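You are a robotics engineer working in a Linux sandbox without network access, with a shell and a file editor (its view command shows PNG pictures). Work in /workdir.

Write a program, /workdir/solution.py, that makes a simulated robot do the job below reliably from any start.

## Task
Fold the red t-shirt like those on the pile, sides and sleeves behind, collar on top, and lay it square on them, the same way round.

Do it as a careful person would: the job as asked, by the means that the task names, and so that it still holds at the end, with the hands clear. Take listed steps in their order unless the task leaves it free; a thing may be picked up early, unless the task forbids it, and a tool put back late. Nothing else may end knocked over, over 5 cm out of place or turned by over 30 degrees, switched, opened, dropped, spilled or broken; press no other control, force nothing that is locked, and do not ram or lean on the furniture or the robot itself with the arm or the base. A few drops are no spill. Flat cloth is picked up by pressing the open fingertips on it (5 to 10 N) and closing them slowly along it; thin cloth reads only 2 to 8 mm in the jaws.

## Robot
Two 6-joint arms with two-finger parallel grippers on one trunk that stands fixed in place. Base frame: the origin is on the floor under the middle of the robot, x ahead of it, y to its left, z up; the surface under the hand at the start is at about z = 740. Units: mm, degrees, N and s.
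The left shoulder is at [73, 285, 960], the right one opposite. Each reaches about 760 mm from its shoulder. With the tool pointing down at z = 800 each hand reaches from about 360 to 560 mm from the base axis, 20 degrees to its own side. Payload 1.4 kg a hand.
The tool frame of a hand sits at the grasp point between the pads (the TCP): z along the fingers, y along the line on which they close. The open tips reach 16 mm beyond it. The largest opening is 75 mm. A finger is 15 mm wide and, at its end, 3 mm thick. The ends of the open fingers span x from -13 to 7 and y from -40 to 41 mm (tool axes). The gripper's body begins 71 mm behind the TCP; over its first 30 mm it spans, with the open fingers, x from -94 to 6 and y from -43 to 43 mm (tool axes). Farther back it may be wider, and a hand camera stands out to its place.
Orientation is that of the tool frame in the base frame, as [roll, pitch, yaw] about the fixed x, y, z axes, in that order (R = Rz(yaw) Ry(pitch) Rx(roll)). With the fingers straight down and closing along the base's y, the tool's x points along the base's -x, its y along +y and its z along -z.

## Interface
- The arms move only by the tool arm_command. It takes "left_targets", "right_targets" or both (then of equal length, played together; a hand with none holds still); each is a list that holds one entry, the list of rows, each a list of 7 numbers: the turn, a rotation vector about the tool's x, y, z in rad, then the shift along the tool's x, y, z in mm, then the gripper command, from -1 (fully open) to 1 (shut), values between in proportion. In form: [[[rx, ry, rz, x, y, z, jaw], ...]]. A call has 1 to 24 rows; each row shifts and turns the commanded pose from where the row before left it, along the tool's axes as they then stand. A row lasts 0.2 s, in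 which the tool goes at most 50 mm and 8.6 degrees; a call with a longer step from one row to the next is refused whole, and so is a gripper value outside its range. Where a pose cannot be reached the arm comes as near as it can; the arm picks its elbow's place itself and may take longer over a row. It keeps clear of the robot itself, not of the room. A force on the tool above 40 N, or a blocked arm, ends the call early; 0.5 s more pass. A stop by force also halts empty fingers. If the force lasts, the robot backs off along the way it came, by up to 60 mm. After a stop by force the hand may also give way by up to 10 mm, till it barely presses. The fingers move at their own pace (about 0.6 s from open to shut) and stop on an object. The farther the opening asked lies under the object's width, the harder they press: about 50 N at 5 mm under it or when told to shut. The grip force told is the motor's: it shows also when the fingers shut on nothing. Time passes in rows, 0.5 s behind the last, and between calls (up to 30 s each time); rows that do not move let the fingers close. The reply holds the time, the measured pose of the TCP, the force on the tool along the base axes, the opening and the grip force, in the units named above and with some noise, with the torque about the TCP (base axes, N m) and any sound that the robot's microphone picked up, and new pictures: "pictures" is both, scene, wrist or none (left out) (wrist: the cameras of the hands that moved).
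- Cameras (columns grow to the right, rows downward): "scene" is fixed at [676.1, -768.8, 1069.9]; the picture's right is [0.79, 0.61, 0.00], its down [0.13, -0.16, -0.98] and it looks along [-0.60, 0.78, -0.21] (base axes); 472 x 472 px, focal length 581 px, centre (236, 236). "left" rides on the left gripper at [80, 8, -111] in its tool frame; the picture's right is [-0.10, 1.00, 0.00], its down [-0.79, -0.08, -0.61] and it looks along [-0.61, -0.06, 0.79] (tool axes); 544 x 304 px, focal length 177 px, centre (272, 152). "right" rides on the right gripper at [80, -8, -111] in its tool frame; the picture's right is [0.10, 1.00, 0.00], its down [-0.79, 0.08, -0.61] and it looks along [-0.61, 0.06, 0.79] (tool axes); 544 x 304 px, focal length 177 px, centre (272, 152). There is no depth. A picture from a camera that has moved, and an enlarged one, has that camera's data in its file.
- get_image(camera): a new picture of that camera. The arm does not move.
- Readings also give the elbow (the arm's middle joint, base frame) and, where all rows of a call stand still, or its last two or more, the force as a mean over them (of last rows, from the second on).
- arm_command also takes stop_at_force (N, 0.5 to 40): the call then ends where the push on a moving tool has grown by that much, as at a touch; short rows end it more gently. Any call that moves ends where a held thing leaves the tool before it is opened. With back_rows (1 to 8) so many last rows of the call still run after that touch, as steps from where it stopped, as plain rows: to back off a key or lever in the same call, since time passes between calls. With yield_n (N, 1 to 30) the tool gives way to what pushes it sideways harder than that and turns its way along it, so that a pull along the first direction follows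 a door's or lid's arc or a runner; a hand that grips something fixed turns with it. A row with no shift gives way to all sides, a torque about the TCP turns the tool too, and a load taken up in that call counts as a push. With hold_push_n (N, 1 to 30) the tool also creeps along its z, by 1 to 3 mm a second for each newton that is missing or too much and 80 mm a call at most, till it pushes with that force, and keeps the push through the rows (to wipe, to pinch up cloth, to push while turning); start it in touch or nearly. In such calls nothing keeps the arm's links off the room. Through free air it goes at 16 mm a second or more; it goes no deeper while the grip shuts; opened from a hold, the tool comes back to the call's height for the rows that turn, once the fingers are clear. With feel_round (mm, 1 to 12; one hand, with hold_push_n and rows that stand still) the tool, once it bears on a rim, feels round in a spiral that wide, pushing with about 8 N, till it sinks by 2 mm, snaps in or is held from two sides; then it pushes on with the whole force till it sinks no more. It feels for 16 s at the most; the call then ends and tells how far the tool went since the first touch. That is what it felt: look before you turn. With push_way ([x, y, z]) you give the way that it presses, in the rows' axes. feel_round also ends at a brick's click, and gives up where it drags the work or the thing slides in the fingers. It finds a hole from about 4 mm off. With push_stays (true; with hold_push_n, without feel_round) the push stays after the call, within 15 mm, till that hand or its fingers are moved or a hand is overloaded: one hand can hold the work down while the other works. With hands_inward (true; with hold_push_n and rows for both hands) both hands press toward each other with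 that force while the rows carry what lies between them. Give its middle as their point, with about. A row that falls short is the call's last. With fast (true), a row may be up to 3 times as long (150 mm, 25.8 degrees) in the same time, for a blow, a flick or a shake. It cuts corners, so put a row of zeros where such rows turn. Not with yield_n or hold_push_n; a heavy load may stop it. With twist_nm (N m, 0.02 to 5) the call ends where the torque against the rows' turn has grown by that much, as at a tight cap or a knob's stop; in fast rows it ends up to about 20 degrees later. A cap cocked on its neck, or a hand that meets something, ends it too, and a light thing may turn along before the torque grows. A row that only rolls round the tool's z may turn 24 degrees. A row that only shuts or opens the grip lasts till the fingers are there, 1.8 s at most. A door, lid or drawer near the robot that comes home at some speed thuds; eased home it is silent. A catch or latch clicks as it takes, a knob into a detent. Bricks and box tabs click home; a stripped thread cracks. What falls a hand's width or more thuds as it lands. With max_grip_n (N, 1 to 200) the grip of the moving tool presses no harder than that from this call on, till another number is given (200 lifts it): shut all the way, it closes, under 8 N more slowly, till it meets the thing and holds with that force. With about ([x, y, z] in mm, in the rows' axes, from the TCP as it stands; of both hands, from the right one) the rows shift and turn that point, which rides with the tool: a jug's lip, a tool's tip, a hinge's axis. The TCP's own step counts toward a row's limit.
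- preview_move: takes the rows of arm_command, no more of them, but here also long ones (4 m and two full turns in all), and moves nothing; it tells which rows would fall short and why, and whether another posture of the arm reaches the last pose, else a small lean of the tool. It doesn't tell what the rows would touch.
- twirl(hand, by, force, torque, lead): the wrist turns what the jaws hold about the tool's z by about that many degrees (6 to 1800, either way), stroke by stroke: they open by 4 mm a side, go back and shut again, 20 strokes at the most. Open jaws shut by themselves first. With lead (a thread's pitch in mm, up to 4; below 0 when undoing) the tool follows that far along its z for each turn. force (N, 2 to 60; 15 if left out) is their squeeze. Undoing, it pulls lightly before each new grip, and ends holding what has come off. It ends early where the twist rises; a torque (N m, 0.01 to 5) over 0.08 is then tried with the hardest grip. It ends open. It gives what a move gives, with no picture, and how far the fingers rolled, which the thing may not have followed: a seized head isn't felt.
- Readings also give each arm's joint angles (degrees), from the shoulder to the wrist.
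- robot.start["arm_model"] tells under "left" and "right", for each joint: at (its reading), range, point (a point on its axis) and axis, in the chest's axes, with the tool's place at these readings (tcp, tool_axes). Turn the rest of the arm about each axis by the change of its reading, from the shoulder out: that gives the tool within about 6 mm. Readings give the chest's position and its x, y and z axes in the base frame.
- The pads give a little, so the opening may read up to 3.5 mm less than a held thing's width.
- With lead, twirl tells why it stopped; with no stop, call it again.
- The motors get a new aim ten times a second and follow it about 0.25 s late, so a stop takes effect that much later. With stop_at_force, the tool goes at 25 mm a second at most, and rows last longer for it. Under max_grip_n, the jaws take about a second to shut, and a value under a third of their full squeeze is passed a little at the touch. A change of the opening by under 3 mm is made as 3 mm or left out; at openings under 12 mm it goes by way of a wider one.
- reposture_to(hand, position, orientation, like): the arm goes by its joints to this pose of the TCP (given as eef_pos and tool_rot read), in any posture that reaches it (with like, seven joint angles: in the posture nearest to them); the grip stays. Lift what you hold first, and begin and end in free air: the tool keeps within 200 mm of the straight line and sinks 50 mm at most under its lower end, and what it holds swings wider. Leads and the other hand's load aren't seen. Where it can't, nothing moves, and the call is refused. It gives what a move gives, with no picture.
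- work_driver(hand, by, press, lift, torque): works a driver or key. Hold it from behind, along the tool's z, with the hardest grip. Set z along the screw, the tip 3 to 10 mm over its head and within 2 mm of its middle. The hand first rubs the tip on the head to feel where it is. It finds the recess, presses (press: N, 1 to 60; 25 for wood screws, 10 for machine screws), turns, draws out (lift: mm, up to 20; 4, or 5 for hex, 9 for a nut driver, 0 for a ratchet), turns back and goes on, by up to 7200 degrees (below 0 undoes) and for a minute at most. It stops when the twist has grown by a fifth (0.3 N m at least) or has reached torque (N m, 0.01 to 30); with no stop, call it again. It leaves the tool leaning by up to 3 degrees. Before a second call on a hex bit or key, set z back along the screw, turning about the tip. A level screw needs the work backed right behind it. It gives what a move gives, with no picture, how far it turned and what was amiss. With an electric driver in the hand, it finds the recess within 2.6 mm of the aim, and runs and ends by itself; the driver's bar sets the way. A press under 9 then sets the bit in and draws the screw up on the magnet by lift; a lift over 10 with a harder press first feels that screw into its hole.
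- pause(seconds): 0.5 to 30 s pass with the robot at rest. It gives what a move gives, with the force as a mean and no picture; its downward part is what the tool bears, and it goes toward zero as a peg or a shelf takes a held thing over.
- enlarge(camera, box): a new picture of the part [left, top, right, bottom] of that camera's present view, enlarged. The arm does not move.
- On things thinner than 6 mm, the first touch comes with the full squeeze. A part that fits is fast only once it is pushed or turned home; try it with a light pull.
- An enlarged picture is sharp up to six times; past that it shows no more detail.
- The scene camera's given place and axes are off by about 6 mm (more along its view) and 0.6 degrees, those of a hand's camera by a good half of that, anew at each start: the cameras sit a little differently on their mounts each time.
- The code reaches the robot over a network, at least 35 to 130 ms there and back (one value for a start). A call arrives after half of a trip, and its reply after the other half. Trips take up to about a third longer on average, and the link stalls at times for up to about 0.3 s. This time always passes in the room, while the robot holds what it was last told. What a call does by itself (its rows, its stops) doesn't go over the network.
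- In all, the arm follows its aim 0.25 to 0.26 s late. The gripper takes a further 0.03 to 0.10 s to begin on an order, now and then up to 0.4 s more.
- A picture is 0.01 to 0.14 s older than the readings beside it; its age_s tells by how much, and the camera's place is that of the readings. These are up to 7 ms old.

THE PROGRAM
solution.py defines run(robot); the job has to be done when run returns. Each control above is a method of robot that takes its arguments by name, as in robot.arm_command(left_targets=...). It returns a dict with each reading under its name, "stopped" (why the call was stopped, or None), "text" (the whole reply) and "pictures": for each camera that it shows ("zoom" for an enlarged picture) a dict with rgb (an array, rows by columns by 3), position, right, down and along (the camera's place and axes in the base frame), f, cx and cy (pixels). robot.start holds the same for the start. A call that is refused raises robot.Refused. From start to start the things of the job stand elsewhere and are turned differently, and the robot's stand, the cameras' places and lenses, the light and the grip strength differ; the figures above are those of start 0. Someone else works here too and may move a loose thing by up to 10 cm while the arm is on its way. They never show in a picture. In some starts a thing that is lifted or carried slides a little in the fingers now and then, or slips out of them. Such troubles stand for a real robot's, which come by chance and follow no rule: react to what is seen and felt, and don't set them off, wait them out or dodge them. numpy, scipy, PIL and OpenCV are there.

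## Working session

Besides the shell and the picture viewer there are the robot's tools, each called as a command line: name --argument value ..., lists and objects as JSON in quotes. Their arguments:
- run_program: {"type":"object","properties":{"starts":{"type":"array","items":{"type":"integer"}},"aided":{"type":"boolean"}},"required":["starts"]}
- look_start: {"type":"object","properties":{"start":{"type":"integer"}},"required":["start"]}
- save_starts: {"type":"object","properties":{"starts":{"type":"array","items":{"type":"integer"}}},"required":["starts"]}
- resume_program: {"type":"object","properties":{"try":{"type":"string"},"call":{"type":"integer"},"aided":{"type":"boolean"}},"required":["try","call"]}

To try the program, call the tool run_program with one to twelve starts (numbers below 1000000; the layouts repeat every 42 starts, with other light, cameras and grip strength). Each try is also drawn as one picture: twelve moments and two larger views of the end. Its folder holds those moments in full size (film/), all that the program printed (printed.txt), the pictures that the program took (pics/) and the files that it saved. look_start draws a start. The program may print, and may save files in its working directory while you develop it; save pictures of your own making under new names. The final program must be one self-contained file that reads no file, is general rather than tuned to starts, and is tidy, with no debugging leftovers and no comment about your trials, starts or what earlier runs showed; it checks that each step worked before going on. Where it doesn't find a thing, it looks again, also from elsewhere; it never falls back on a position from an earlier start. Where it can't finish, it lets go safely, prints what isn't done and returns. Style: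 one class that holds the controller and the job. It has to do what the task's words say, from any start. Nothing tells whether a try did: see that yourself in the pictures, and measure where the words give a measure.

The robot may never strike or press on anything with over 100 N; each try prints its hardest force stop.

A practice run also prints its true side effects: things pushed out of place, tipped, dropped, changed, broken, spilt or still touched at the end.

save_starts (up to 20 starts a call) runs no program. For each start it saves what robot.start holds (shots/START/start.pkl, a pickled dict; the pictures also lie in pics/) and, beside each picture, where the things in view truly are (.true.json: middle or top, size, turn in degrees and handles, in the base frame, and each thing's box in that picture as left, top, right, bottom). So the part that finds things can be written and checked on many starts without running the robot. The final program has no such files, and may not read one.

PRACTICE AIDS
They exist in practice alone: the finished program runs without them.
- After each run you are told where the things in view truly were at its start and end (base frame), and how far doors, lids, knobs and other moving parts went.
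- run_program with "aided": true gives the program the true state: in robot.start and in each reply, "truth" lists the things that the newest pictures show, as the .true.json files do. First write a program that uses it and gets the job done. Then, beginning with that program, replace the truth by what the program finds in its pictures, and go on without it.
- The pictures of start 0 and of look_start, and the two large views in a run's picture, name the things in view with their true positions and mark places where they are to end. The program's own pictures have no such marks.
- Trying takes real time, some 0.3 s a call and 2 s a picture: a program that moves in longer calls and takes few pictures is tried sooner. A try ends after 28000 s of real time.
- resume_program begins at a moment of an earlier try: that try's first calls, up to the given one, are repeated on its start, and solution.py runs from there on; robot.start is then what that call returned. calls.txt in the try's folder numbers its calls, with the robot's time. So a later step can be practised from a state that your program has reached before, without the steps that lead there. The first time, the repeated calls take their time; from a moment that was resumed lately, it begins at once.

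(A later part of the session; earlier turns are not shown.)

```bash
cd /workdir; sed -n 520,850p dev/core.py
```

```text
        d = rays(view, pixels) @ self.read_pose(hand)[1] @ self.mount[hand][1].T
        free = finger_clearance(*np.moveaxis(177 * d[..., :2] / d[..., 2:], -1, 0), self.jaw[hand]) > 0
        return corrected(view._replace(free=free.astype(np.uint8)), hand, self.joints(hand), self.error[hand])

    def viewpoint(self, hand, points, lowest=930.0):
        """Joint readings from which the camera sees level points large, squarely and clear of the fingers."""
        offset, camera = self.mount[hand]
        low, high = np.maximum(LOW + 6, [-95, -35, 35, -90, 35, -120]), np.minimum(HIGH - 6, [75, 120, 180, 90, 145, 120])

        def merit(q):
            tip, axes = self.pose(hand, q)
            eye = tip + axes @ (offset - FINGER * UP)
            d = points - eye[:, None]
            seen = d @ axes @ camera.T
            u, v = np.moveaxis(177 * seen[..., :2] / np.maximum(seen[..., 2:], 1), -1, 0)
            margin = np.minimum(np.minimum(250 - abs(u), v + 150), finger_clearance(u, v)).min(1)
            distance = np.linalg.norm(d, axis=2)
            facing = np.maximum(-d[..., 2] / distance, 1e-6)
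            return ((np.log(facing / distance ** 2) + 2 * facing).mean(1) + 0.1 * np.minimum(margin - 6, 0)
                    - 0.05 * np.maximum(lowest - np.minimum(tip[:, 2], eye[:, 2] - 20), 0)
                    - 0.05 * np.maximum(160 - np.minimum(tip[:, 0], eye[:, 0]), 0) - 0.002 * abs(q - REST).max(1))

        random = np.random.default_rng(0)
        q = random.uniform(low, high, (4000, 6))
        for spread in (15, 10, 6, 4, 2, 1):
            q = q[np.argsort(-merit(q))[:30]]
            q = np.clip(np.r_[q, np.repeat(q, 30, 0) + random.normal(0, spread, (900, 6))], low, high)
        return q[np.argmax(merit(q))]

    def aim(self, hand, points):
        self.jaw[hand] = 0.0
        self.swing({hand: self.viewpoint(hand, points)})
        self.call("pause", seconds=1.0)

    def look(self, hand, points):
        self.aim(hand, points)
        return self.snap(hand, points)

    def rest(self, *hands):
        self.swing({hand: REST for hand in hands})

    def calibrate(self):
        """Find both arms' errors from the print on the pile as it shows from many postures; gives its place."""
        self.jaw = {hand: 0.0 for hand in SIDE}
        self.rest(*SIDE)
        for aside in (0, 6, -6):
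            shots = []
            for hand in SIDE:
                for posture in SURVEY[hand]:
                    self.swing({hand: posture + vec(aside, 0, 0, 0, 0, 0)})
                    self.call("pause", seconds=0.5)
                    view = self.snap(hand)
                    found = printed_patch(chart(view, PILE_TOP)[0])
                    if found:
                        shots.append((hand, self.joints(hand), view, found[1]))
                self.rest(hand)
            mark = self.fit_errors(shots)
            if mark is not None:
                return mark
        raise Setback("the print on the pile is not to be made out")

    def fit_errors(self, shots):
        """Set the arms' errors so that all views of the print agree; gives its place, or None if they don't."""
        marks = 40.0 * np.array([(0, 0), (1, 0), (-1, 0), (0, 1), (0, -1)])
        seen = []
        for *_, white in sorted(shots, key=lambda shot: -shot[2].axes[2, 2] ** 2):
            pattern = cv2.getRectSubPix(white, (161, 161), tuple(middle_of(white > 0.5) - CHART_ORIGIN))
            warps = [(shot, match_print(pattern, shot[3])) for shot in shots]
            seen = max(seen, [(hand, q, view, np.c_[marks + 80, np.ones(5)] @ warp.T + CHART_ORIGIN)
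                              for (hand, q, view, _), warp in warps if warp is not None], key=len)
            if len(seen) == len(shots):
                break
        if min(sum(shot[0] == hand for shot in seen) for hand in SIDE) < 4:
            return None

        def misfit(x):
            points = x[30:33] + np.c_[marks @ (np.eye(2) + x[33:].reshape(2, 2)), np.zeros(5)]
            error = dict(zip(SIDE, x[:30].reshape(2, 15)))
            pixels = [project(corrected(view, hand, q, error[hand]), points)
                      - project(view, np.c_[spots, np.full(5, PILE_TOP)]) for hand, q, view, spots in seen]
            return np.r_[np.ravel(pixels) / 0.7, x[:30] / np.tile(ERROR_SPREAD, 2), (x[32] - PILE_TOP) / 3]

        fit = least_squares(misfit, np.r_[np.zeros(30), seen[0][3][0], PILE_TOP, np.zeros(4)], x_scale="jac")
        if np.std(fit.fun[:-31]) > 1.5:
            return None
        self.error = dict(zip(SIDE, fit.x[:30].reshape(2, 15)))
        return fit.x[30:33]

    # ---- The pile and the basket ----

    def find_pile(self, near):
        """Place of the pile's top; its angle points to the collar."""
        for half in (150, 230):
            found = printed_patch(chart(self.look("left", area(near, half, half, PILE_TOP)), PILE_TOP)[0])
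            if found:
                middle, size, angle = cv2.minAreaRect(outlines(found[0], 0)[0])
                near, angle = level(middle + CHART_ORIGIN, PILE_TOP), (angle + 45) % 90 - 45
                if abs(min(size) - 185) < 15 and abs(max(size) - 223) < 15:
                    return Place(near + 4 * heading(angle), angle)
        raise Setback("the pile is not to be seen")

    def find_basket(self, *places):
        """Place of the basket, looked for from several sides round each of these places."""
        for near in places:
            views = []
            for shift in (0, -90, 90):
                self.aim("right", area(near.middle + vec(0, shift, 0), 150, 130, RIM - 30))
                views.append(self.snap("right"))
                basket = fit_rim(views, near)
                if basket:
                    return basket
        raise Setback("the basket is not to be seen")

    def move_basket(self, basket, goal):
        """Slide the basket to the goal, again if it does not stand there; gives its place."""
        for _ in range(4):
            basket = self.find_basket(*((goal, basket) if self.slide_basket(basket, goal) else (basket, goal)))
            if np.linalg.norm(basket.middle - goal.middle) < 28 and abs(basket.angle - goal.angle) < 12:
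                return basket
        raise Setback("the basket does not go where it should")

    def slide_basket(self, basket, goal):
        """Take the basket by its left wall and slide it round the right arm's foot; tells whether it was held."""
        def grip_at(place):
            return level(place.middle + BASKET_HALF[1] * heading(place.angle + 90), RIM - 28), tool(place.angle, 30)

        base = level(foot("right"), RIM)
        ends = np.array([(np.linalg.norm(p.middle - base), bearing("right", p.middle), p.angle) for p in (basket, goal)])
        way = [grip_at(Place(base + r * heading(a), angle)) for r, a, angle in np.linspace(*ends, 7)[1:]]
        tip, axes = grip_at(basket)
        self.jaw["right"] = 44.0
        self.swing({"right": self.solve("right", tip + 120 * UP, axes)})
        self.travel({"right": [(tip + 45 * UP, axes)]})
        self.settle({"right": (tip + 45 * UP, axes)})
        self.travel({"right": [(tip, axes)]}, 25)
        self.jaws({"right": 0.0})
        held = self.holds("right")
        if held:
            self.travel({"right": way})
        self.jaws({"right": 30.0})
        tip, axes = self.pose("right")
        self.travel({"right": [(tip + 50 * UP, axes), (tip - 50 * axes[:, 2] + 100 * UP, axes)]})
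        return held

    # ---- Handling cloth ----

    def upright(self, hand, tip, lean=0.0, roll=0.0):
        """The reachable pose at tip whose tool leans nearest to so much away from the arm's foot."""
        return tip, self.pose(hand, self.solve(hand, tip, tool(bearing(hand, tip), lean) @ turn(UP, roll)))[1]

    def least_lean(self, hand, tip, yaw, lean):
        """How far, from this lean up, the tool has to lean toward yaw to press on the table at tip."""
        for lean in range(lean, 46):
            axes = tool(yaw, lean)
            pressed = tip - drift(hand, self.error[hand]) - 22 * UP - (FINGER - 4) * axes[:, 2]
            if comfortable(inverse(hand, pressed, axes) - self.error[hand][:6], TABLE):
                return lean
        raise Setback(f"the {hand} hand cannot pinch at {tip.round()}")

    def squarely(self, hand, tip, yaw, lean=0):
        """The pose at tip with level fingertips that close across yaw."""
        return tip, tool(yaw, self.least_lean(hand, tip, yaw, lean))

    def strokes(self, hand, steps, openings):
        """Rows that shift a hand by these steps, in the room's axes, with the jaws at these openings."""
        self.jaw[hand] = openings[-1]
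        return np.c_[0 * steps, steps @ self.pose(hand)[1], 1 - 2 * openings / WIDEST].tolist()

    def approach(self, spots, opening, hover):
        """Bring the open fingertips from so high above to just over these poses, the right hand first."""
        for hand, (tip, axes) in sorted(spots.items(), reverse=True):
            self.jaw[hand] = opening
            self.swing({hand: self.solve(hand, tip + hover * UP, axes)})
        near = {hand: (tip + 12 * UP, axes) for hand, (tip, axes) in spots.items()}
        self.travel({hand: [pose] for hand, pose in near.items()})
        self.settle(near)

    def press(self, hand, push, rows, slant):
        """Go through rows with the fingertips pressed down; gives the way of the push.

        The soft wrist would skid if the push did not slant back toward the arm.
        """
        tip, axes = self.pose(hand)
        way = unit(-UP - slant * level(axes[:, 2], 0) - 0.1 * heading(bearing(hand, tip)))
        for rows in (rows, [[0.0] * 6 + rows[-1][6:]] * 3):
            if not self.call("arm_command", hold_push_n=float(-push * way[2]), push_way=(way @ axes).tolist(),
                             **{hand + "_targets": [rows]})["stopped"]:
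                break
        return way

    def pinch(self, spots, inward, opening=46.0, hover=60.0, follow=0.0):
        """Press the open fingertips on cloth at these poses and shut them, going inward by follow as they shut.

        Where that catches nothing, they try again a little farther in.
        """
        for again in range(3):
            self.approach({hand: (tip + 6 * again * inward, axes) for hand, (tip, axes) in spots.items()},
                          opening + 6 * again, hover)
            shut, ways = np.interp(range(12), [4, 10], [0, 1]), {}
            for hand, (_, axes) in spots.items():
                rows = self.strokes(hand, np.outer(np.diff(shut, prepend=0), follow * inward), (1 - shut) * self.jaw[hand])
                ways[hand] = self.press(hand, 6.5 + 1.5 * again, rows, 1.2 + 0.4 * axes[2, 2])
            self.travel({hand: [(self.pose(hand)[0] - 22 * way + 12 * UP, self.pose(hand)[1])] for hand, way in ways.items()})
            if all(map(self.holds, spots)):
                return
            self.let_go({hand: np.zeros(3) for hand in spots}, 44.0)
        raise Setback("the fingers catch no cloth")

    def let_go(self, shifts, opening=32.0, rise=6.0):
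        """Open the jaws, draw them off the cloth by these shifts and lift them."""
        self.jaws({hand: opening for hand in shifts})
        poses = {hand: self.pose(hand) for hand in shifts}
        self.travel({hand: [(tip + shifts[hand] + rise * UP, axes), (tip + 1.2 * shifts[hand] + 70 * UP, axes)]
                     for hand, (tip, axes) in poses.items()}, 25)

    def set_down(self):
        """Lay down what the hands still hold, well beside the pile, and take them away."""
        holding = [hand for hand in SIDE if self.holds(hand)]
        for hand in SIDE:
            tip, axes = self.pose(hand)
            if holding[-1:] == [hand]:
                free = vec(380, -340 + 60 * SIDE[hand], 1180)
                self.travel({hand: [(level(tip, max(tip[2], 1180)), axes), self.upright(hand, free, 45),
                                    self.upright(hand, level(free, TABLE + 50))]})
            self.jaws({hand: 44.0})
            tip, axes = self.pose(hand)
            self.travel({hand: [(level(tip - 40 * axes[:, 2], max(tip[2], 960)), axes)]})
            self.rest(hand)

    # ---- From the basket to the table ----

    def take_from_basket(self, basket):
        """Pinch the sleeve at the near end of the heap and lift it; tells whether the shirt was in the basket."""
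        view = self.look("right", area(basket.middle - 50 * heading(basket.angle), 90, 90, TABLE + 10))
        along = heading(basket.angle)
        heaps = [o + CHART_ORIGIN for o in outlines(is_red(chart(view, TABLE + 8)[0]), 4000)]
        heaps = [o for o in heaps if np.linalg.norm(o.mean(0) - basket.middle[:2]) < 170]
        if not heaps:
            return False
        tip = spot(Place(level(heaps[0][np.argmin(heaps[0] @ along[:2])], 0), basket.angle), 17, -8, TABLE + 6)
        axes = self.pose("right", self.solve("right", tip + 10 * UP, tool(basket.angle, 0)))[1]
        self.watch_post("left")
        self.pinch({"right": (tip, axes)}, along, 45.0, 130.0)
        base, toward = level(foot("right"), 0), bearing("right", tip)
        way = [self.upright("right", base + r * heading(toward + a) + z * UP, lean)
               for r, a, z, lean in ((550, 8, 1200, 65), (500, 18, 1350, 90))]
        self.travel({"right": [(level(tip, 940), axes)] + way})
        return True

    def take_from_table(self, toward):
        """Pinch the corner that lies farthest toward this heading and lift it; tells whether the shirt lay there."""
        try:
            patch, _ = self.survey(self.place_for_shirt(262, 20, 268), (-30, 420), (-230, 230))
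        except Setback:
            return False
        border = outlines(patch, 0)[0] + CHART_ORIGIN
        corner = border[np.argmax(border @ heading(toward)[:2])]
        inward = unit(level(border[np.linalg.norm(border - corner, axis=1) < 50].mean(0) - corner, 0))
        self.take_up(level(corner, TABLE + 6) + 26 * inward, inward)
        return True

    def take_from_pile(self):
        """Pinch the collar of the badly folded shirt and lift it off the pile."""
        self.rest("left")
        self.take_up(spot(self.pile, 88, -30, PILE_TOP + 22), -heading(self.pile.angle))

    def take_up(self, tip, inward):
        self.pinch({"right": self.squarely("right", tip, bearing("right", tip))}, inward, 40.0)
        self.travel({"right": [self.upright("right", level(tip, 1100), 30), self.upright("right", vec(480, -260, 1340), 85)]})
        self.watch_post("left")

    def watch_post(self, hand, height=1053.0, lean=55.0):
        """Turn a hand's camera to where the shirt ends that hangs from the other."""
        hang = HANG[OTHER[hand]]
        toward = bearing(hand, hang)
        self.jaw[hand] = 56.0
        self.swing({hand: self.solve(hand, level(hang, height) - 175 * heading(toward), tool(toward, lean))})

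    def sight_low_tip(self, hand, near=None):
        """A camera's place and its ray to the low tip of the hanging shirt, once that is at rest.

        Hung up by its right sleeve, the shirt shows the left camera its hem to the right of the other sleeve.
        """
        last = np.zeros(3)
        for _ in range(7):
            view = self.snap(hand)
            ray = lowest_ray(view, (hand == "left") * heading(angle_of(HANG["right"] - view.eye) - 90), near)
            if ray is None:
                raise Setback("no shirt hangs from the hand")
            if np.linalg.norm(ray - last) < 0.015:
                break
            last = ray
            self.call("pause", seconds=0.5)
        return view.eye, unit(ray)

    def catch_low_tip(self, hand):
        """Let the shirt hang from the other hand and take its lowest corner with this one."""
        holder = OTHER[hand]
        self.swing({holder: self.solve(holder, HANG[holder], tool(15 * SIDE[hand], 90))}, gently=True)
        for _ in range(3):
            above = self.sight_low_tip(hand)
            self.watch_post(hand, 1020.0, 85.0)
            tip = crossing(*zip(above, self.sight_low_tip(hand, above[1])))
            if np.linalg.norm(tip - level(HANG[holder], 980)) < 170:
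                tip, axes = level(tip, max(tip[2], PILE_TOP + 130)), tool(bearing(hand, tip), 90)
                self.travel({hand: [(tip + ahead * axes[:, 2] + up * UP, axes) for ahead, up in ((-95, -10), (-30, -20))]})
                self.travel({hand: [(tip + 22 * axes[:, 2] + 13 * UP, axes)]})
                self.jaws({hand: 0.0})
                if self.holds(hand):
                    return
            self.watch_post(hand)
        raise Setback(f"the {hand} hand does not catch the hanging shirt")

    def change_to_sleeve(self):
        """Hang the shirt up by the hem in the left hand; the lowest corner, for the right hand, is then a sleeve."""
        span = np.linalg.norm(self.pose("left")[0] - self.pose("right")[0])
        places = {"left": (vec(450, 60, 1200), HANG["left"]),
                  "right": (vec(450, 80 - span, 1200), HANG["left"] + 0.9 * span * unit([0, -1, -3]))}
        self.travel({hand: [self.upright(hand, place, 85) for place in places[hand]] for hand in SIDE})
        self.jaws({"right": 56.0})
        tip, axes = self.pose("right")
        self.travel({"right": [(tip - 110 * axes[:, 2], axes)]})
        self.watch_post("right")
        self.catch_low_tip("right")

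    def place_for_shirt(self, x, angle, margin):
        """Where the neck is to lie, so that the left sleeve is clear of the pile."""
        edge = min(spot(self.pile, u, -PILE_HALF[1], 0)[1] for u in (-PILE_HALF[0], 0))
        return Place(vec(x, edge - margin, TABLE), angle)

    def spread(self):
```

```bash
cd /workdir; sed -n 850,1134p dev/core.py; cat dev/lab.py
```

```text
    def spread(self):
        """Draw the shirt out on the table by the two corners held; gives where its neck should then lie."""
        neck = self.place_for_shirt(297, 36, 275)
        neck.middle[1] = min(neck.middle[1], -392)
        span = np.linalg.norm(self.pose("left")[0] - self.pose("right")[0]) + 18
        angle, roll = neck.angle - 48, {"left": 70, "right": -60}
        end = spot(neck, 414, 106, 0) - span / 2 * heading(angle + 90)
        run = (end[0] - 208) / heading(angle)[0]

        def station(share, z, lean):
            return end - (1 - share) * run * heading(angle), angle, z, lean

        def go(*stations, **pace):
            self.travel({hand: [self.upright(hand, spot(Place(middle, a), 0, side * span / 2, TABLE + z + 4 * side),
                                             lean, roll[hand]) for middle, a, z, lean in stations]
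                         for hand, side in SIDE.items()}, **pace)
            self.check_hold(*SIDE)

        go((vec(420, -290, 0), 0, 460, 75))
        go(station(0, 325, 30), gently=True)
        go(station(0.07, 265, 30), station(0.55, 135, 20), station(0.88, 48, 5), station(1, 22, 0), step=36)
        self.jaws({"left": 40.0, "right": 44.0})
        ways = {}
        for hand in SIDE:
            tip, axes = self.pose(hand)
            back = -35 * axes[:, 2] + 8 * UP if hand == "left" else 14 * heading(neck.angle - 70) + 10 * UP
            ways[hand] = [(tip + back, axes), (tip + 1.5 * back + 70 * UP, axes)]
        self.travel(ways, 25)
        return Place(spot(neck, 8, 30, TABLE), neck.angle - 3)

    # ---- Folding ----

    def survey(self, near, along, across):
        """The patch that the shirt covers and whether its print shows, seen with the left hand out of the way."""
        self.jaw = {hand: 0.0 for hand in SIDE}
        self.swing({"left": self.solve("left", vec(380, 70, 1000), tool(-70, 25))})
        for points in (region(near, along, across, TABLE), area(vec(430, -420, 0), 220, 280, TABLE)):
            patch, face_up = shirt_patch(self.look("right", points), self.pile)
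            if patch is not None:
                return patch, face_up
        raise Setback("the shirt is not to be seen on the table")

    def take_top(self, neck, across, near, far, swerve):
        """Pinch the cloth between near and far from the neck with both hands, so far to either side.

        The left hand, at the end of its reach, turns by no more than swerve to mirror the right.
        """
        spots = {}
        for hand, lean in (("left", 38), ("right", -14)):
            tip = spot(neck, (near + far) / 2, SIDE[hand] * across, TABLE + 10 + 2 * SIDE[hand])
            twist = min(25, neck.angle - 90 - bearing(hand, tip) + swerve) if hand == "left" else 25
            yaw = neck.angle - 90 - SIDE[hand] * twist
            self.grips[hand] = Grip(across, twist, self.least_lean(hand, tip, yaw, lean))
            spots[hand] = tip, tool(yaw, self.grips[hand].lean)
        self.pinch(spots, heading(neck.angle), far - near)

    def change_grips(self, *hands, **changes):
        self.grips.update({hand: self.grips[hand]._replace(**changes) for hand in hands})

    def carry(self, place, *stations, **pace):
        """Take the held top edge through stations, each so far along a place and so high over it."""
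        self.travel({hand: [(spot(place, u, SIDE[hand] * grip.across, place.middle[2] + z),
                             tool(place.angle - 90 - SIDE[hand] * grip.twist, grip.lean)) for u, z in stations]
                     for hand, grip in self.grips.items()}, **pace)
        self.check_hold(*SIDE)

    def shake_out(self, neck, goal):
        """Lift the shirt by its shoulders and lay it down on its face, with the neck at the goal."""
        self.take_top(neck, 132.0, 37.0, 83.0, 0.0)
        self.change_grips(*SIDE, across=136.0)
        self.change_grips("left", lean=20)
        self.carry(neck, (105, 130), (190, 400), step=36)
        self.carry(goal, (414, 372), gently=True)
        self.carry(goal, (408, 322), (215, 172), (67, 70), step=33)
        self.carry(goal, (77, 20), (68, 14), step=18)
        rows = {}
        for hand, side in SIDE.items():
            down, back = (TABLE - 3 + 4 * side - self.pose(hand)[0][2]) * UP, -22 * heading(goal.angle)
            steps = np.array([down / 3] * 3 + [0 * down] + [back / 6] * 6)
            rows[hand] = self.strokes(hand, steps, np.interp(range(10), [3, 9], [0, 60]))
        self.send(rows)
        self.travel({hand: [(self.pose(hand)[0] + 80 * UP, self.pose(hand)[1])] for hand in SIDE}, 25)

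    def smooth(self, neck):
        """Stroke the hem away from the collar, which draws the body smooth; gives where the neck should then lie."""
        tip, shift = spot(neck, 365, 0, TABLE + 6), 62 * heading(neck.angle - 22)
        axes = self.squarely("right", tip + shift, bearing("right", tip))[1]
        self.approach({"right": (tip, axes)}, 70.0, 60.0)
        steps = np.outer([0] * 5 + [1] * 8 + [0], shift / 8)
        self.press("right", 5.0, self.strokes("right", steps, np.full(len(steps), 70.0)), 0.3)
        self.travel({"right": [(self.pose("right")[0] + 70 * UP - 20 * level(axes[:, 2], 0), axes)]}, 25)
        return Place(spot(neck, 10, 20, TABLE), neck.angle - 5)

    def find_shirt(self, near, edge, length, tolerance):
        """The patch of the shirt that lies on its face, and the place of its neck by the fit of these edge points."""
        patch, face_up = self.survey(near, (-30, length), (-230, 230))
        neck, misfit = fit_edge(patch, edge, near)
        if misfit > tolerance:
            raise Setback("the shirt does not lie as it should")
        if face_up:
            raise FaceUp("the shirt lies face up")
        return patch, neck, misfit

    def flatten(self, near):
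        """Shake the roughly spread shirt out till it lies flat; gives its patch and its neck."""
        _, neck, _ = self.find_shirt(near, top_edge(110, 238), 220, 1.1)
        goal = self.place_for_shirt(256, 20, 276)
        for _ in range(3):
            self.shake_out(neck, goal)
            _, neck, _ = self.find_shirt(goal, body_outline(), 420, 3.0)
            patch, neck, misfit = self.find_shirt(self.smooth(neck), body_outline(), 420, 3.0)
            collar = fit_edge(patch, top_edge(66, 66), neck, 15, 6)[1]
            if misfit < 1.4 and collar < 0.4 and all(sleeve_spot(patch, neck, side) for side in (-1, 1)):
                return patch, neck
        raise Setback("the shirt does not lie flat")

    def turn_over(self, goal, axes, rise):
        """Take the cloth in the right hand along an arch, so high, to the goal."""
        tip, first = self.pose("right")
        spin = Rotation.from_matrix(first.T @ axes).as_rotvec()
        self.travel({"right": [(tip + (goal - tip) * (1 - np.cos(np.pi * t)) / 2 + rise * np.sin(np.pi * t) * UP,
                                first @ Rotation.from_rotvec(t * spin).as_matrix()) for t in np.linspace(0, 1, 7)[1:]]}, 33)
        self.check_hold("right")

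    def fold_side(self, patch, neck, side):
        """Turn a side over onto the back by its sleeve, and smooth the sleeve out."""
        place = sleeve_spot(patch, neck, side)
        if place is None:
            raise Setback("a sleeve is not spread out")
        (u, v), inward = place, -side * heading(neck.angle + 90)
        self.pinch({"right": self.squarely("right", spot(neck, u, side * v, TABLE + 6), neck.angle)}, inward, follow=20.0)
        root = v - 23
        goal = spot(neck, u - 8, side * (2 * STRIP_HALF - root + 18), TABLE + 23 + 3 * side)
        self.turn_over(goal, tool(neck.angle, 0), 0.7 * (root - STRIP_HALF))
        short = np.clip(2 * (self.fold_edge(neck, side) - STRIP_HALF - 4), 0, 50)
        self.travel({"right": [(goal + short * inward, tool(neck.angle, 0))]}, 25)
        self.let_go({"right": 55 * inward}, 32.0, 1.0)

    def fold_sides(self, patch, neck):
        """Fold both sides in; gives the neck of the strip that is left, where both hands reach it."""
        self.fold_side(patch, neck, -1)
        patch, neck, _ = self.find_shirt(neck, top_edge(66, 125), 260, 1.2)
        self.fold_side(patch, neck, 1)
        return self.draw_near(self.find_strip(neck, 420))

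    def fold_edge(self, neck, side):
        """How far from the middle line the fold lies that the right hand is making."""
        rgb, seen = chart(self.snap("right"), TABLE + 8)
        v = np.arange(50.0, 200)
        bare = sample(seen & ~is_red(rgb), neck, np.arange(60.0, 111, 5)[:, None], side * v) > 0.5
        bare = np.minimum(bare[:, :-6], bare[:, 6:])
        return np.median(v[bare.argmax(1)])

    def find_strip(self, near, length):
        """Place of the folded strip's neck, midway between its sides."""
        patch, _ = self.survey(near, (-30, length), (-130, 150))
        neck, misfit = fit_edge(patch, top_edge(66, 66), near)
        right, left = side_edges(patch, neck, np.arange(40, 181, 20))
        if misfit > 1.2 or not 145 < np.median(right + left) < 225 or max(right + left) > 250:
            raise Setback("the sides are not folded in properly")
        return Place(spot(neck, 0, (left - right)[:3].mean() / 2, TABLE), neck.angle)

    def draw_near(self, neck):
        """Drag the collar end of the strip well into the left arm's reach; gives its new place."""
        tip = spot(neck, 40, 62, TABLE + 8)
        reach = level(tip - foot("left"), 0)
        if np.linalg.norm(reach) < 630 and tip[0] > 255:
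            return neck
        shift = vec(275 - tip[0], max(-570 - reach[1], 0), 0)
        twist = -shift[1] / 5
        self.pinch({"right": self.squarely("right", tip, neck.angle - 90)}, heading(neck.angle))
        self.travel({"right": [(level(tip + shift, TABLE + 14), turn(UP, twist) @ self.pose("right")[1])]}, 20)
        self.let_go({"right": -20 * heading(neck.angle + twist)}, 40.0)
        return self.find_strip(Place(neck.middle + shift, neck.angle + twist), 220)

    def lift_strip(self, neck):
        """Take the strip by its collar end and let it hang."""
        self.take_top(neck, GRIP_ACROSS, GRIP_FROM, GRIP_TO, 35.0)
        self.change_grips(*SIDE, across=GRIP_ACROSS + 1, twist=25)
        self.change_grips("left", lean=32)
        self.carry(neck, (85, 130), (150, DROP + 85), step=36)

    def lay_lower_half(self):
        """Lay the hanging strip's hem on the pile and its lower half toward the robot; twisting keeps its sides shut."""
        self.change_grips(*SIDE, twist=47)
        self.carry(self.pile, (25, DROP + 42), gently=True)
        self.call("pause", seconds=0.7)
        self.carry(self.pile, *[(u, DROP - z) for u, z in ((15, 4), (-40, 24), (-97, 62), (-140, 115), (-148, 165))], step=28)

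    def lay_upper_half(self):
        self.change_grips(*SIDE, twist=25)
        self.carry(self.pile, (-140, 168), (-55, 140), (13, 85), (44, 48), (40, 30), step=28)

    def release(self):
        """Open the jaws and stroke the collar flat as they leave."""
        self.jaws({hand: 30.0 for hand in SIDE})
        ahead, poses = heading(self.pile.angle), {hand: self.pose(hand) for hand in SIDE}
        self.travel({hand: [(tip + 90 * ahead - 4 * UP, axes), (tip + 115 * ahead - 100 * axes[:, 2], axes)]
                     for hand, (tip, axes) in poses.items()}, 25)

    def lay_on_pile(self, neck):
        """Hang the strip over the pile, lay its lower half toward the robot and its upper half back over that."""
        self.lift_strip(neck)
        self.lay_lower_half()
        self.lay_upper_half()
        self.release()

    def tuck(self, u):
        """Push both sides of the folded shirt in with the open fingers, so far along the pile."""
        self.jaw = {hand: 54.0 for hand in SIDE}
        ways = {hand: [(spot(self.pile, u, side * (v + 3 * side), PILE_TOP + z), tool(self.pile.angle - 90 + turned, lean))
                       for v, z in ((145, 100), (145, 6), (98, 6), (125, 8), (135, 100))]
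                for (hand, side), turned, lean in zip(SIDE.items(), (0, 12), (15, -10))}
        self.swing({hand: self.solve(hand, *way[0]) for hand, way in ways.items()})
        self.travel({hand: way[1:2] for hand, way in ways.items()})
        self.settle({hand: way[1] for hand, way in ways.items()})
        self.travel({hand: way[2:] for hand, way in ways.items()}, 18)

    def inspect(self):
        """The outline of what lies on the pile and the middle of its print, along and across the pile."""
        self.rest("right")
        found = printed_patch(chart(self.look("left", area(self.pile.middle, 160, 150, PILE_TOP + 10)), PILE_TOP + 25)[0])
        self.rest("left")
        if not found:
            raise Untidy("the print is not on top")
        points = np.r_[outlines(found[0], 0)[0] + CHART_ORIGIN, [middle_of(found[1] > 0.5)]]
        points = (points - self.pile.middle[:2]) @ turn(UP, self.pile.angle)[:2, :2]
        return points[:-1], points[-1]

    def check_packet(self):
        outline, mark = self.inspect()
        if (abs(outline).max(0) > PILE_HALF + 22).any() or (abs(mark - [-24, 0]) > [22, 14]).any():
            raise Untidy("the shirt does not lie square on the pile")

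    # ---- The job ----

    def fold(self, basket):
        """Fold the shirt onto the pile; when a step fails, take it up from where it lies and begin anew."""
        in_basket, on_pile, toward = True, False, -110
        for attempt in range(ATTEMPTS):
            try:
                in_basket = in_basket and self.take_from_basket(basket)
                if not in_basket and not self.take_from_table(toward):
                    if not on_pile:
                        raise Setback("the shirt is not to be seen")
                    self.take_from_pile()
                self.catch_low_tip("left")
                if not in_basket:
                    self.change_to_sleeve()
                toward, in_basket, on_pile = -110 if in_basket or toward == 45 else 45, False, False
                patch, neck = self.flatten(self.spread())
                toward = -110
                neck = self.fold_sides(patch, neck)
                self.rest("right")
                self.pile, on_pile = self.find_pile(self.pile.middle), True
                self.lay_on_pile(neck)
                return self.check_packet()
            except Setback as setback:
                if attempt == ATTEMPTS - 1:
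                    raise
                print(f"Beginning anew: {setback}.")
                toward = 120 if isinstance(setback, FaceUp) else toward
                self.set_down()

    def work(self):
        """Do the job; where that cannot be, let go safely and say what is not done."""
        undone = ["the shirt is not folded on the pile"]
        try:
            self.pile = self.find_pile(self.calibrate() + vec(50, 0, 0))
            self.rest("left")
            home = self.find_basket(BASKET_ZONE)
            undone.append("the basket is not back in its place")
            basket = self.move_basket(home, ASIDE)
            self.fold(basket)
            undone.pop(0)
            self.move_basket(self.find_basket(basket), home)
            self.rest("right")
        except (Setback, self.robot.Refused) as trouble:
            print(f"Not done: {' and '.join(undone)} ({trouble}).")
            with suppress(Setback, self.robot.Refused):
                self.set_down()


def run(robot):
    ShirtFolder(robot).work()
"""logging, pictures and truth around the core class"""
import os,pickle,time,contextlib,traceback,sys
import core
from core import *
np.set_printoptions(precision=1,suppress=True,linewidth=220)
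TAGS=dict(calibrate='cal',find_pile='pile',move_basket='basket',find_basket='basket',take_from_basket='heap',take_from_table='regrip',take_from_pile='off',catch_low_tip='hang',change_to_sleeve='change',spread='lay',flatten='first',shake_out='shake',smooth='wipe',fold_side='sleeve',find_strip='strip',draw_near='drag',lift_strip='lift',tuck='tuck',release='release',lay_lower_half='lower',lay_upper_half='upper',inspect='end',set_down='down')
class TimeUp(Exception): pass
class Lab(ShirtFolder):
    LIMIT=78*60
    def __init__(s,robot):
        super().__init__(robot); s.n=0; s.np=0; s.tag='cal'; s.t0=time.time(); s.trace=open('trace.txt','w'); s.off=np.zeros(3); s.things={}; s.N=None
        s.no=int(os.getcwd().split('start')[-1].split('_')[0]); s.dry=os.getcwd().startswith('/tmp'); s.note_truth()
        for m,t in TAGS.items():
            if hasattr(s,m): setattr(s,m,s.tagged(getattr(s,m),t))
        def fit(patch,edge,near,*a):
            M,m=fit_edge(patch,edge,near,*a)
            if not a:
                s.N=M; s.say('neck',s.local(near,M.middle)[:2],M.middle[:2].round(),'%.1f misfit %.2f'%(M.angle,m),s.local(M,s.corners()))
                if s.tag in('strip','half'): s.say('edges',*[e.astype(int) for e in side_edges(patch,M,[30,60,100,140,180,240,300,360])])
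            else: s.say('collar %.2f'%m)
            return M,m
        core.fit_edge=fit
    def tagged(s,f,t):
        def g(*a,**k):
            s.tag=t; r=f(*a,**k)
            if t=='cal' and 'pile' in s.things: P=s.things['pile']; s.off=level(r-(np.array(P['centre'])-52*heading(P['yaw']+90)),0); s.say('off',s.off,s.error['left'][3:6],s.error['right'][3:6],s.gains['left'],s.gains['right'])
            if t=='pile' and 'pile' in s.things: P=s.things['pile']; s.say(r.middle,'%.0f'%r.angle,s.local(r,P['centre']+s.off),'%.1f'%(r.angle-P['yaw']-90))
            if t=='hang': s.say('caught',*[(h[0],int(np.argmin(d)),int(d.min())) for h in SIDE for d in [np.linalg.norm(s.corners()-s.pose(h)[0],axis=1)]],'span %.0f'%np.linalg.norm(s.pose('left')[0]-s.pose('right')[0]))
            if t=='shake': s.tag='shaken'
            if t=='wipe': s.tag='flat'
            if t=='sleeve': s.tag='half'
            if t=='end':
                s.scene(area(s.pile.middle,150,150,790)); s.note(); s.say('outline',r[0].min(0).round(),r[0].max(0).round(),'mark',r[1].round())
                if 'shirt' in s.things: T=s.things['shirt']; s.say('box',s.local(s.pile,np.array(T['corners'])+s.off),T['top_z'],s.local(s.pile,s.things['pile']['centre']+s.off))
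            return r
        return g
    def note_truth(s):
        for t in s.state.get('truth',[]):
            k={'red t-shirt':'shirt','shirt basket':'basket'}.get(t['name'],'pile' if t['centre'][2]>760 else 'low'); s.things[k]=t
    def call(s,name,**a):
        if time.time()-s.t0>s.LIMIT: raise TimeUp()
        r=super().call(name,**a); s.n+=1; s.note_truth(); st=s.state; T=s.things.get('shirt',{})
        print(s.n,name[:3],s.tag,'%.1f %.0f'%(st['time'],time.time()-s.t0),*[x for h in SIDE for x in(h[0].upper(),s.pose(h)[0].round().astype(int).tolist(),st[h+'_contact_force'],st[h+'_opening'],st[h+'_grip_force'])],'|',T.get('own_corners'),T.get('neck'),T.get('lies_open'),r.get('stopped') or '',file=s.trace,flush=True)
        if r.get('stopped'): print('  stopped',s.tag,r['stopped'][:110])
        return r
    def snap(s,hand,points=None):
        v=super().snap(hand,points); s.np+=1
        if not s.dry:
            n=f'{s.np:02d}_{s.tag}'; cv2.imwrite(n+'.png',v.rgb[...,::-1])
            pickle.dump(dict(view=v._asdict(),things=dict(s.things),off=s.off,hand=hand,pose={h:s.pose(h) for h in SIDE},q=s.joints(hand),error=s.error,jaw=dict(s.jaw),pile=s.pile and tuple(s.pile),N=s.N and tuple(s.N)),open(n+'.pkl','wb'))
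        return v
    def scene(s,points):
        if s.dry: return
        p=s.robot.start['pictures']['scene']; v=View(p['rgb'],vec(*p['position']),np.array([p[k] for k in('right','down','along')]),p['f'],vec(p['cx'],p['cy']),None)
        uv=project(v,points); box=np.r_[np.clip(uv.min(0)-10,0,440),np.clip(uv.max(0)+10,30,472)]
        z=s.call('enlarge',camera='scene',box=[int(b) for b in box])['pictures']['zoom']; s.np+=1; cv2.imwrite(f'{s.np:02d}_{s.tag}_scene.png',z['rgb'][...,::-1])
    def say(s,*a): print('%.0f'%s.state['time'],s.tag,*a,flush=True)
    def corners(s):
        T=s.things.get('shirt'); return np.array(T['own_corners']+[T['neck']])+s.off if T else np.zeros((5,3))
    def press(s,h,*a):
        p0=s.pose(h)[0]; t=s.state['time']; w=super().press(h,*a); b=s.N.angle if s.N else 0
        s.say('press',h[0],s.local(s.N,p0) if s.N else p0.round(),'slide',((s.pose(h)[0]-p0)@turn(UP,b)).round(),'r %.0f t %.1f'%(np.linalg.norm((p0-foot(h))[:2]),s.state['time']-t),s.state[h+'_opening'],s.state[h+'_grip_force']); return w
    def local(s,P,p): return ((p-P.middle)@turn(UP,P.angle)).round().astype(int).tolist()
    def note(s,*a): s.say(*a,s.local(s.pile,np.array([s.pose(h)[0] for h in SIDE])),s.local(s.pile,s.corners()),[s.state[h+'_opening'] for h in SIDE])
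    def follow(s,*a,**k):
        try: super().follow(*a,**k)
        except Setback as e: s.say('SHORT',e,s.state.get('text','')[:300]); raise
    def fold_edge(s,N,side):
        e=95. if s.dry else super().fold_edge(N,side); s.say('edge',e,s.local(N,s.pose('right')[0])); return e
def quiet(cls):
    def run(robot):
        with open('log.txt','w',buffering=1) as o, contextlib.redirect_stdout(o):
            try: cls(robot).job()
            except TimeUp: print('time up')
            except Exception: traceback.print_exc(file=o)
    return run
```

```bash
cd /workdir/runs; for s in 233 234 235 236; do echo "== $s"; grep -vE "HANG| press |grips|Grip|edge [0-9]|basket|pile \[| cal " 027_start$s/log.txt | cut -c1-210; done
```

```text
== 233
134 hang caught ('l', 0, 29) ('r', 2, 9) span 398
155 first neck [0, 8] [ 281. -356.] 33.1 misfit 0.44 [[433, 110, 2], [161, 105, 22], [124, -203, 5], [114, 234, 4], [4, 2, 2]]
201 shaken neck [30, 8] [ 281. -359.] 13.8 misfit 2.08 [[387, 168, 2], [392, -149, 10], [105, -201, 11], [27, 219, 5], [5, -12, 2]]
217 flat neck [19, -33] [ 309. -367.] 13.4 misfit 0.78 [[424, 168, 2], [423, -144, 12], [94, -207, 6], [73, 237, 6], [0, 4, 2]]
217 flat collar 0.15
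237 half neck [-1, -4] [ 310. -371.] 15.0 misfit 0.26 [[428, 159, 2], [379, -148, 10], [85, 31, 22], [80, 239, 5], [2, 6, 2]]
237 half edges [ 89  91  92  91  91  94 105   0] [151 200 243 220 162 161 159   0]
257 strip neck [-2, 10] [ 305. -362.] 14.0 misfit 0.13 [[380, 165, 2], [382, -146, 11], [86, 30, 12], [98, -58, 21], [2, 4, 2]]
257 strip edges [ 90  92  92  92  92  93 105 140] [ 86  84  85  83  83  84 125 153]
285 strip neck [-10, 1] [ 242. -341.] 8.2 misfit 0.13 [[368, 182, 2], [395, -123, 11], [84, 33, 12], [98, -50, 22], [3, 7, 2]]
285 strip edges [92 93 92 89 87 82  0  0] [ 86  86  86  89  91 107   0   0]
339 lower LAND [[-146, 64, 194], [-146, -64, 193]] [[66, 71, 10], [67, -35, 12], [-118, 30, 142], [-104, -14, 136], [-183, 15, 170]] [6.4, 4.1]
362 end [[-55, 373, 181], [-29, -368, 185]] [[71, 68, 4], [67, -34, 7], [9, 27, 23], [25, 2, 9], [114, 29, 2]] [0.0, 30.2]
362 end outline [-110.  -92.] [132.  93.] mark [-20.   7.]
362 end box [[-97, 80, 25], [-100, -80, 19], [119, -54, 24], [116, 86, 16]] 825.0 [1, 4, -8]
386 end [[-52, 375, 185], [-32, -364, 184]] [[71, 68, 4], [67, -34, 7], [9, 27, 23], [25, 2, 9], [114, 29, 2]] [0.0, 54.2]
386 end outline [-110.  -92.] [132.  93.] mark [-21.   7.]
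386 end box [[-97, 80, 25], [-100, -80, 19], [119, -54, 24], [116, 86, 16]] 825.0 [1, 4, -8]
Beginning anew: test.
437 hang caught ('l', 0, 18) ('r', 4, 63) span 434
457 hang caught ('l', 0, 22) ('r', 2, 28) span 406
479 first neck [131, -53] [ 425. -336.] 33.8 misfit 2.10 [[263, 157, 6], [19, 177, 13], [-73, -131, 17], [52, 48, 1], [20, -140, 7]]
Beginning anew: the shirt does not lie as it should.
526 hang caught ('l', 2, 28) ('r', 0, 17) span 458
time up
== 234
142 hang caught ('l', 0, 23) ('r', 2, 9) span 402
162 first neck [-4, 6] [ 279. -365.] 31.2 misfit 0.59 [[415, 121, 20], [113, 106, 15], [118, -187, 11], [120, 220, 13], [3, 3, 2]]
217 shaken neck [14, -5] [ 271. -398.] 17.5 misfit 1.04 [[418, 152, 2], [403, -166, 8], [119, -152, 10], [76, 238, 5], [1, 2, 2]]
232 flat neck [36, -21] [ 314. -390.] 14.7 misfit 0.69 [[429, 157, 2], [415, -160, 6], [128, -151, 10], [87, 240, 7], [-1, 3, 2]]
232 flat collar 0.20
251 half neck [-1, -1] [ 313. -391.] 15.9 misfit 0.19 [[434, 148, 2], [361, -165, 7], [120, 11, 5], [94, 239, 6], [0, 5, 2]]
251 half edges [ 95  94  89  89  92 102 142   0] [130 186 244 222 203 154 151   0]
272 strip neck [1, 5] [ 313. -385.] 15.4 misfit 0.16 [[398, 149, 2], [363, -166, 7], [119, 7, 5], [95, 36, 24], [2, 4, 2]]
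272 strip edges [ 98  99  94  94  96 109 147 154] [ 91  92  91  88  90  89 100 126]
298 strip neck [-10, 10] [ 242. -331.] -8.0 misfit 0.54 [[330, 240, 2], [401, -66, 8], [103, 30, 5], [69, 50, 24], [3, 6, 2]]
298 strip edges [94 90 81 72 65 53  0  0] [ 99 105 114 126 137  72   0   0]
349 lower LAND [[-142, 66, 191], [-145, -63, 194]] [[45, 6, 17], [54, -73, 21], [-134, 16, 134], [-109, 40, 169], [-164, -17, 165]] [4.3, 4.8]
372 end [[-74, 384, 185], [-34, -344, 185]] [[49, 14, 10], [56, -69, 10], [38, 11, 25], [79, 21, 3], [85, -22, 33]] [0.0, 29.8]
372 end outline [-111.  -96.] [128. 118.] mark [ 9. 20.]
372 end box [[-101, -85, 12], [123, -84, 17], [108, 82, 11], [-74, 121, 7]] 834.0 [1, 1, -8]
396 end [[-71, 385, 185], [-34, -345, 184]] [[49, 14, 10], [56, -69, 10], [38, 11, 25], [79, 21, 3], [85, -22, 33]] [0.0, 53.8]
396 end outline [-111.  -96.] [128. 118.] mark [ 8. 19.]
396 end box [[-101, -85, 11], [123, -83, 17], [108, 82, 11], [-73, 121, 9]] 834.0 [1, 1, -8]
Beginning anew: test.
  stopped off stopped in row 10 (right hand): the held thing left the tool; the commanded pose is now the measured one
453 hang caught ('l', 0, 31) ('r', 4, 15) span 380
477 hang caught ('l', 0, 26) ('r', 4, 24) span 335
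Beginning anew: the right hand cannot reach [ 174. -339. 1056.].
  stopped regrip stopped in row 10 (right hand): the held thing left the tool; the commanded pose is now the measured one
time up
== 235
133 hang caught ('l', 0, 39) ('r', 2, 9) span 398
153 first neck [5, 12] [ 284. -350.] 32.9 misfit 0.24 [[433, 112, 3], [153, 98, 24], [119, -213, 6], [103, 238, 8], [2, 1, 2]]
199 shaken neck [-9, -6] [ 250. -400.] 15.8 misfit 1.31 [[404, 160, 2], [411, -146, 12], [131, -192, 5], [79, 246, 10], [2, 2, 2]]
215 flat neck [41, -18] [ 297. -388.] 13.8 misfit 0.91 [[406, 161, 2], [419, -155, 12], [103, -205, 5], [87, 240, 10], [-1, 4, 2]]
215 flat collar 0.16
234 half neck [-2, -4] [ 296. -392.] 15.7 misfit 0.18 [[413, 148, 4], [367, -162, 8], [92, 31, 21], [97, 241, 10], [0, 6, 2]]
234 half edges [ 84  88  91  91  92  95 115   0] [139 187 240 221 200 151 146 140]
253 strip neck [0, 11] [ 293. -381.] 14.0 misfit 0.14 [[381, 150, 2], [371, -160, 9], [88, 29, 12], [91, 27, 42], [-1, 4, 2]]
253 strip edges [ 85  89  91  92  92  95 121 124] [ 87  87  85  82  80  77 106 135]
268 strip neck [-13, -3] [ 239. -344.] 5.2 misfit 0.13 [[374, 165, 2], [387, -141, 9], [90, 31, 11], [85, 31, 42], [3, 4, 2]]
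268 strip edges [89 92 92 91 90 87  0  0] [87 85 84 84 84 84  0  0]
314 lower LAND [[-142, 62, 195], [-145, -64, 192]] [[69, 58, 7], [60, -41, 13], [-92, -25, 97], [-96, 17, 129], [-180, 7, 177]] [3.8, 3.8]
332 end [[-10, 380, 182], [-92, -349, 181]] [[72, 57, 4], [60, -36, 7], [-31, -32, 11], [7, 21, 24], [80, 11, 46]] [0.0, 29.8]
332 end outline [-119.  -95.] [112.  87.] mark [-44.   8.]
332 end box [[-102, 59, 9], [-106, -80, 14], [83, -68, 14], [86, 81, 23]] 838.0 [2, 1, -8]
355 end [[-11, 380, 187], [-94, -349, 182]] [[72, 57, 4], [60, -36, 7], [-31, -32, 11], [7, 21, 24], [81, 11, 46]] [0.0, 53.9]
355 end outline [-120.  -96.] [111.  86.] mark [-44.   7.]
355 end box [[-102, 59, 8], [-106, -80, 14], [83, -68, 14], [86, 81, 23]] 838.0 [2, 1, -8]
Beginning anew: test.
408 hang caught ('l', 1, 38) ('r', 4, 32) span 408
429 hang caught ('l', 1, 27) ('r', 4, 33) span 377
Beginning anew: the right hand cannot reach [ 162. -375. 1058.].
489 hang caught ('l', 0, 42) ('r', 2, 6) span 458
507 hang caught ('l', 0, 33) ('r', 2, 28) span 383
time up
== 236
149 hang caught ('l', 0, 44) ('r', 2, 5) span 408
170 first neck [-3, -1] [ 284. -365.] 31.9 misfit 0.33 [[426, 138, 2], [161, 101, 20], [112, -205, 10], [100, 244, 6], [2, 4, 2]]
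213 shaken neck [-4, -4] [ 254. -393.] 17.7 misfit 1.27 [[423, 141, 2], [410, -151, 2], [75, -204, 8], [73, 230, 2], [1, 1, 2]]
228 flat neck [44, -18] [ 304. -379.] 14.4 misfit 0.48 [[424, 149, 2], [414, -142, 2], [84, -218, 11], [75, 231, 4], [0, 5, 3]]
228 flat collar 0.11
247 half neck [1, -1] [ 305. -380.] 16.0 misfit 0.22 [[427, 137, 2], [373, -166, 2], [88, 42, 23], [80, 230, 3], [0, 3, 4]]
247 half edges [ 96  97  96  97  99 103 138   0] [144 180 232 213 153 151 147   0]
267 strip neck [2, 6] [ 305. -374.] 15.4 misfit 0.12 [[390, 153, 2], [373, -166, 8], [87, 40, 9], [85, 9, 45], [-1, 2, 3]]
267 strip edges [ 97  99  99 100  99 107 141 142] [ 90  90  90  88  88  88 110 137]
291 strip neck [-13, -11] [ 242. -353.] 10.8 misfit 0.12 [[383, 160, 2], [382, -154, 8], [88, 43, 10], [81, 16, 42], [1, 4, 2]]
291 strip edges [ 99 100  99  98  97  97 127 149] [97 97 95 93 94 93  0  0]
347 lower LAND [[-143, 61, 192], [-145, -65, 194]] [[56, 104, 7], [54, -24, 15], [-116, 37, 163], [-101, -17, 169], [-176, 4, 162]] [4.4, 4.0]
370 end [[-31, 382, 180], [-75, -350, 181]] [[56, 111, 0], [54, -24, 11], [58, 41, 10], [71, 4, 3], [129, -2, -18]] [0.0, 30.0]
370 end outline [-110.  -90.] [137. 114.] mark [-1.  7.]
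370 end box [[-93, 119, 8], [-107, -76, 20], [120, -86, 24], [137, 93, -4]] 814.0 [2, 1, -8]
396 end [[-30, 381, 183], [-79, -350, 181]] [[56, 110, -1], [54, -24, 11], [58, 40, 10], [71, 4, 3], [129, -2, -18]] [0.0, 54.0]
396 end outline [-112.  -91.] [137. 110.] mark [-1.  5.]
396 end box [[-95, 114, 0], [-107, -76, 20], [120, -86, 23], [136, 94, -5]] 814.0 [2, 1, -8]
Beginning anew: test.
469 hang caught ('l', 0, 30) ('r', 4, 54) span 414
488 hang caught ('l', 0, 35) ('r', 4, 44) span 387
510 first neck [57, -20] [ 344. -349.] -4.0 misfit 2.42 [[162, 292, 10], [-15, 237, 10], [4, -56, 18], [4, 103, 15], [137, -91, 2]]
Beginning anew: the shirt does not lie as it should.
555 hang caught ('l', 2, 39) ('r', 0, 25) span 425
time up
```

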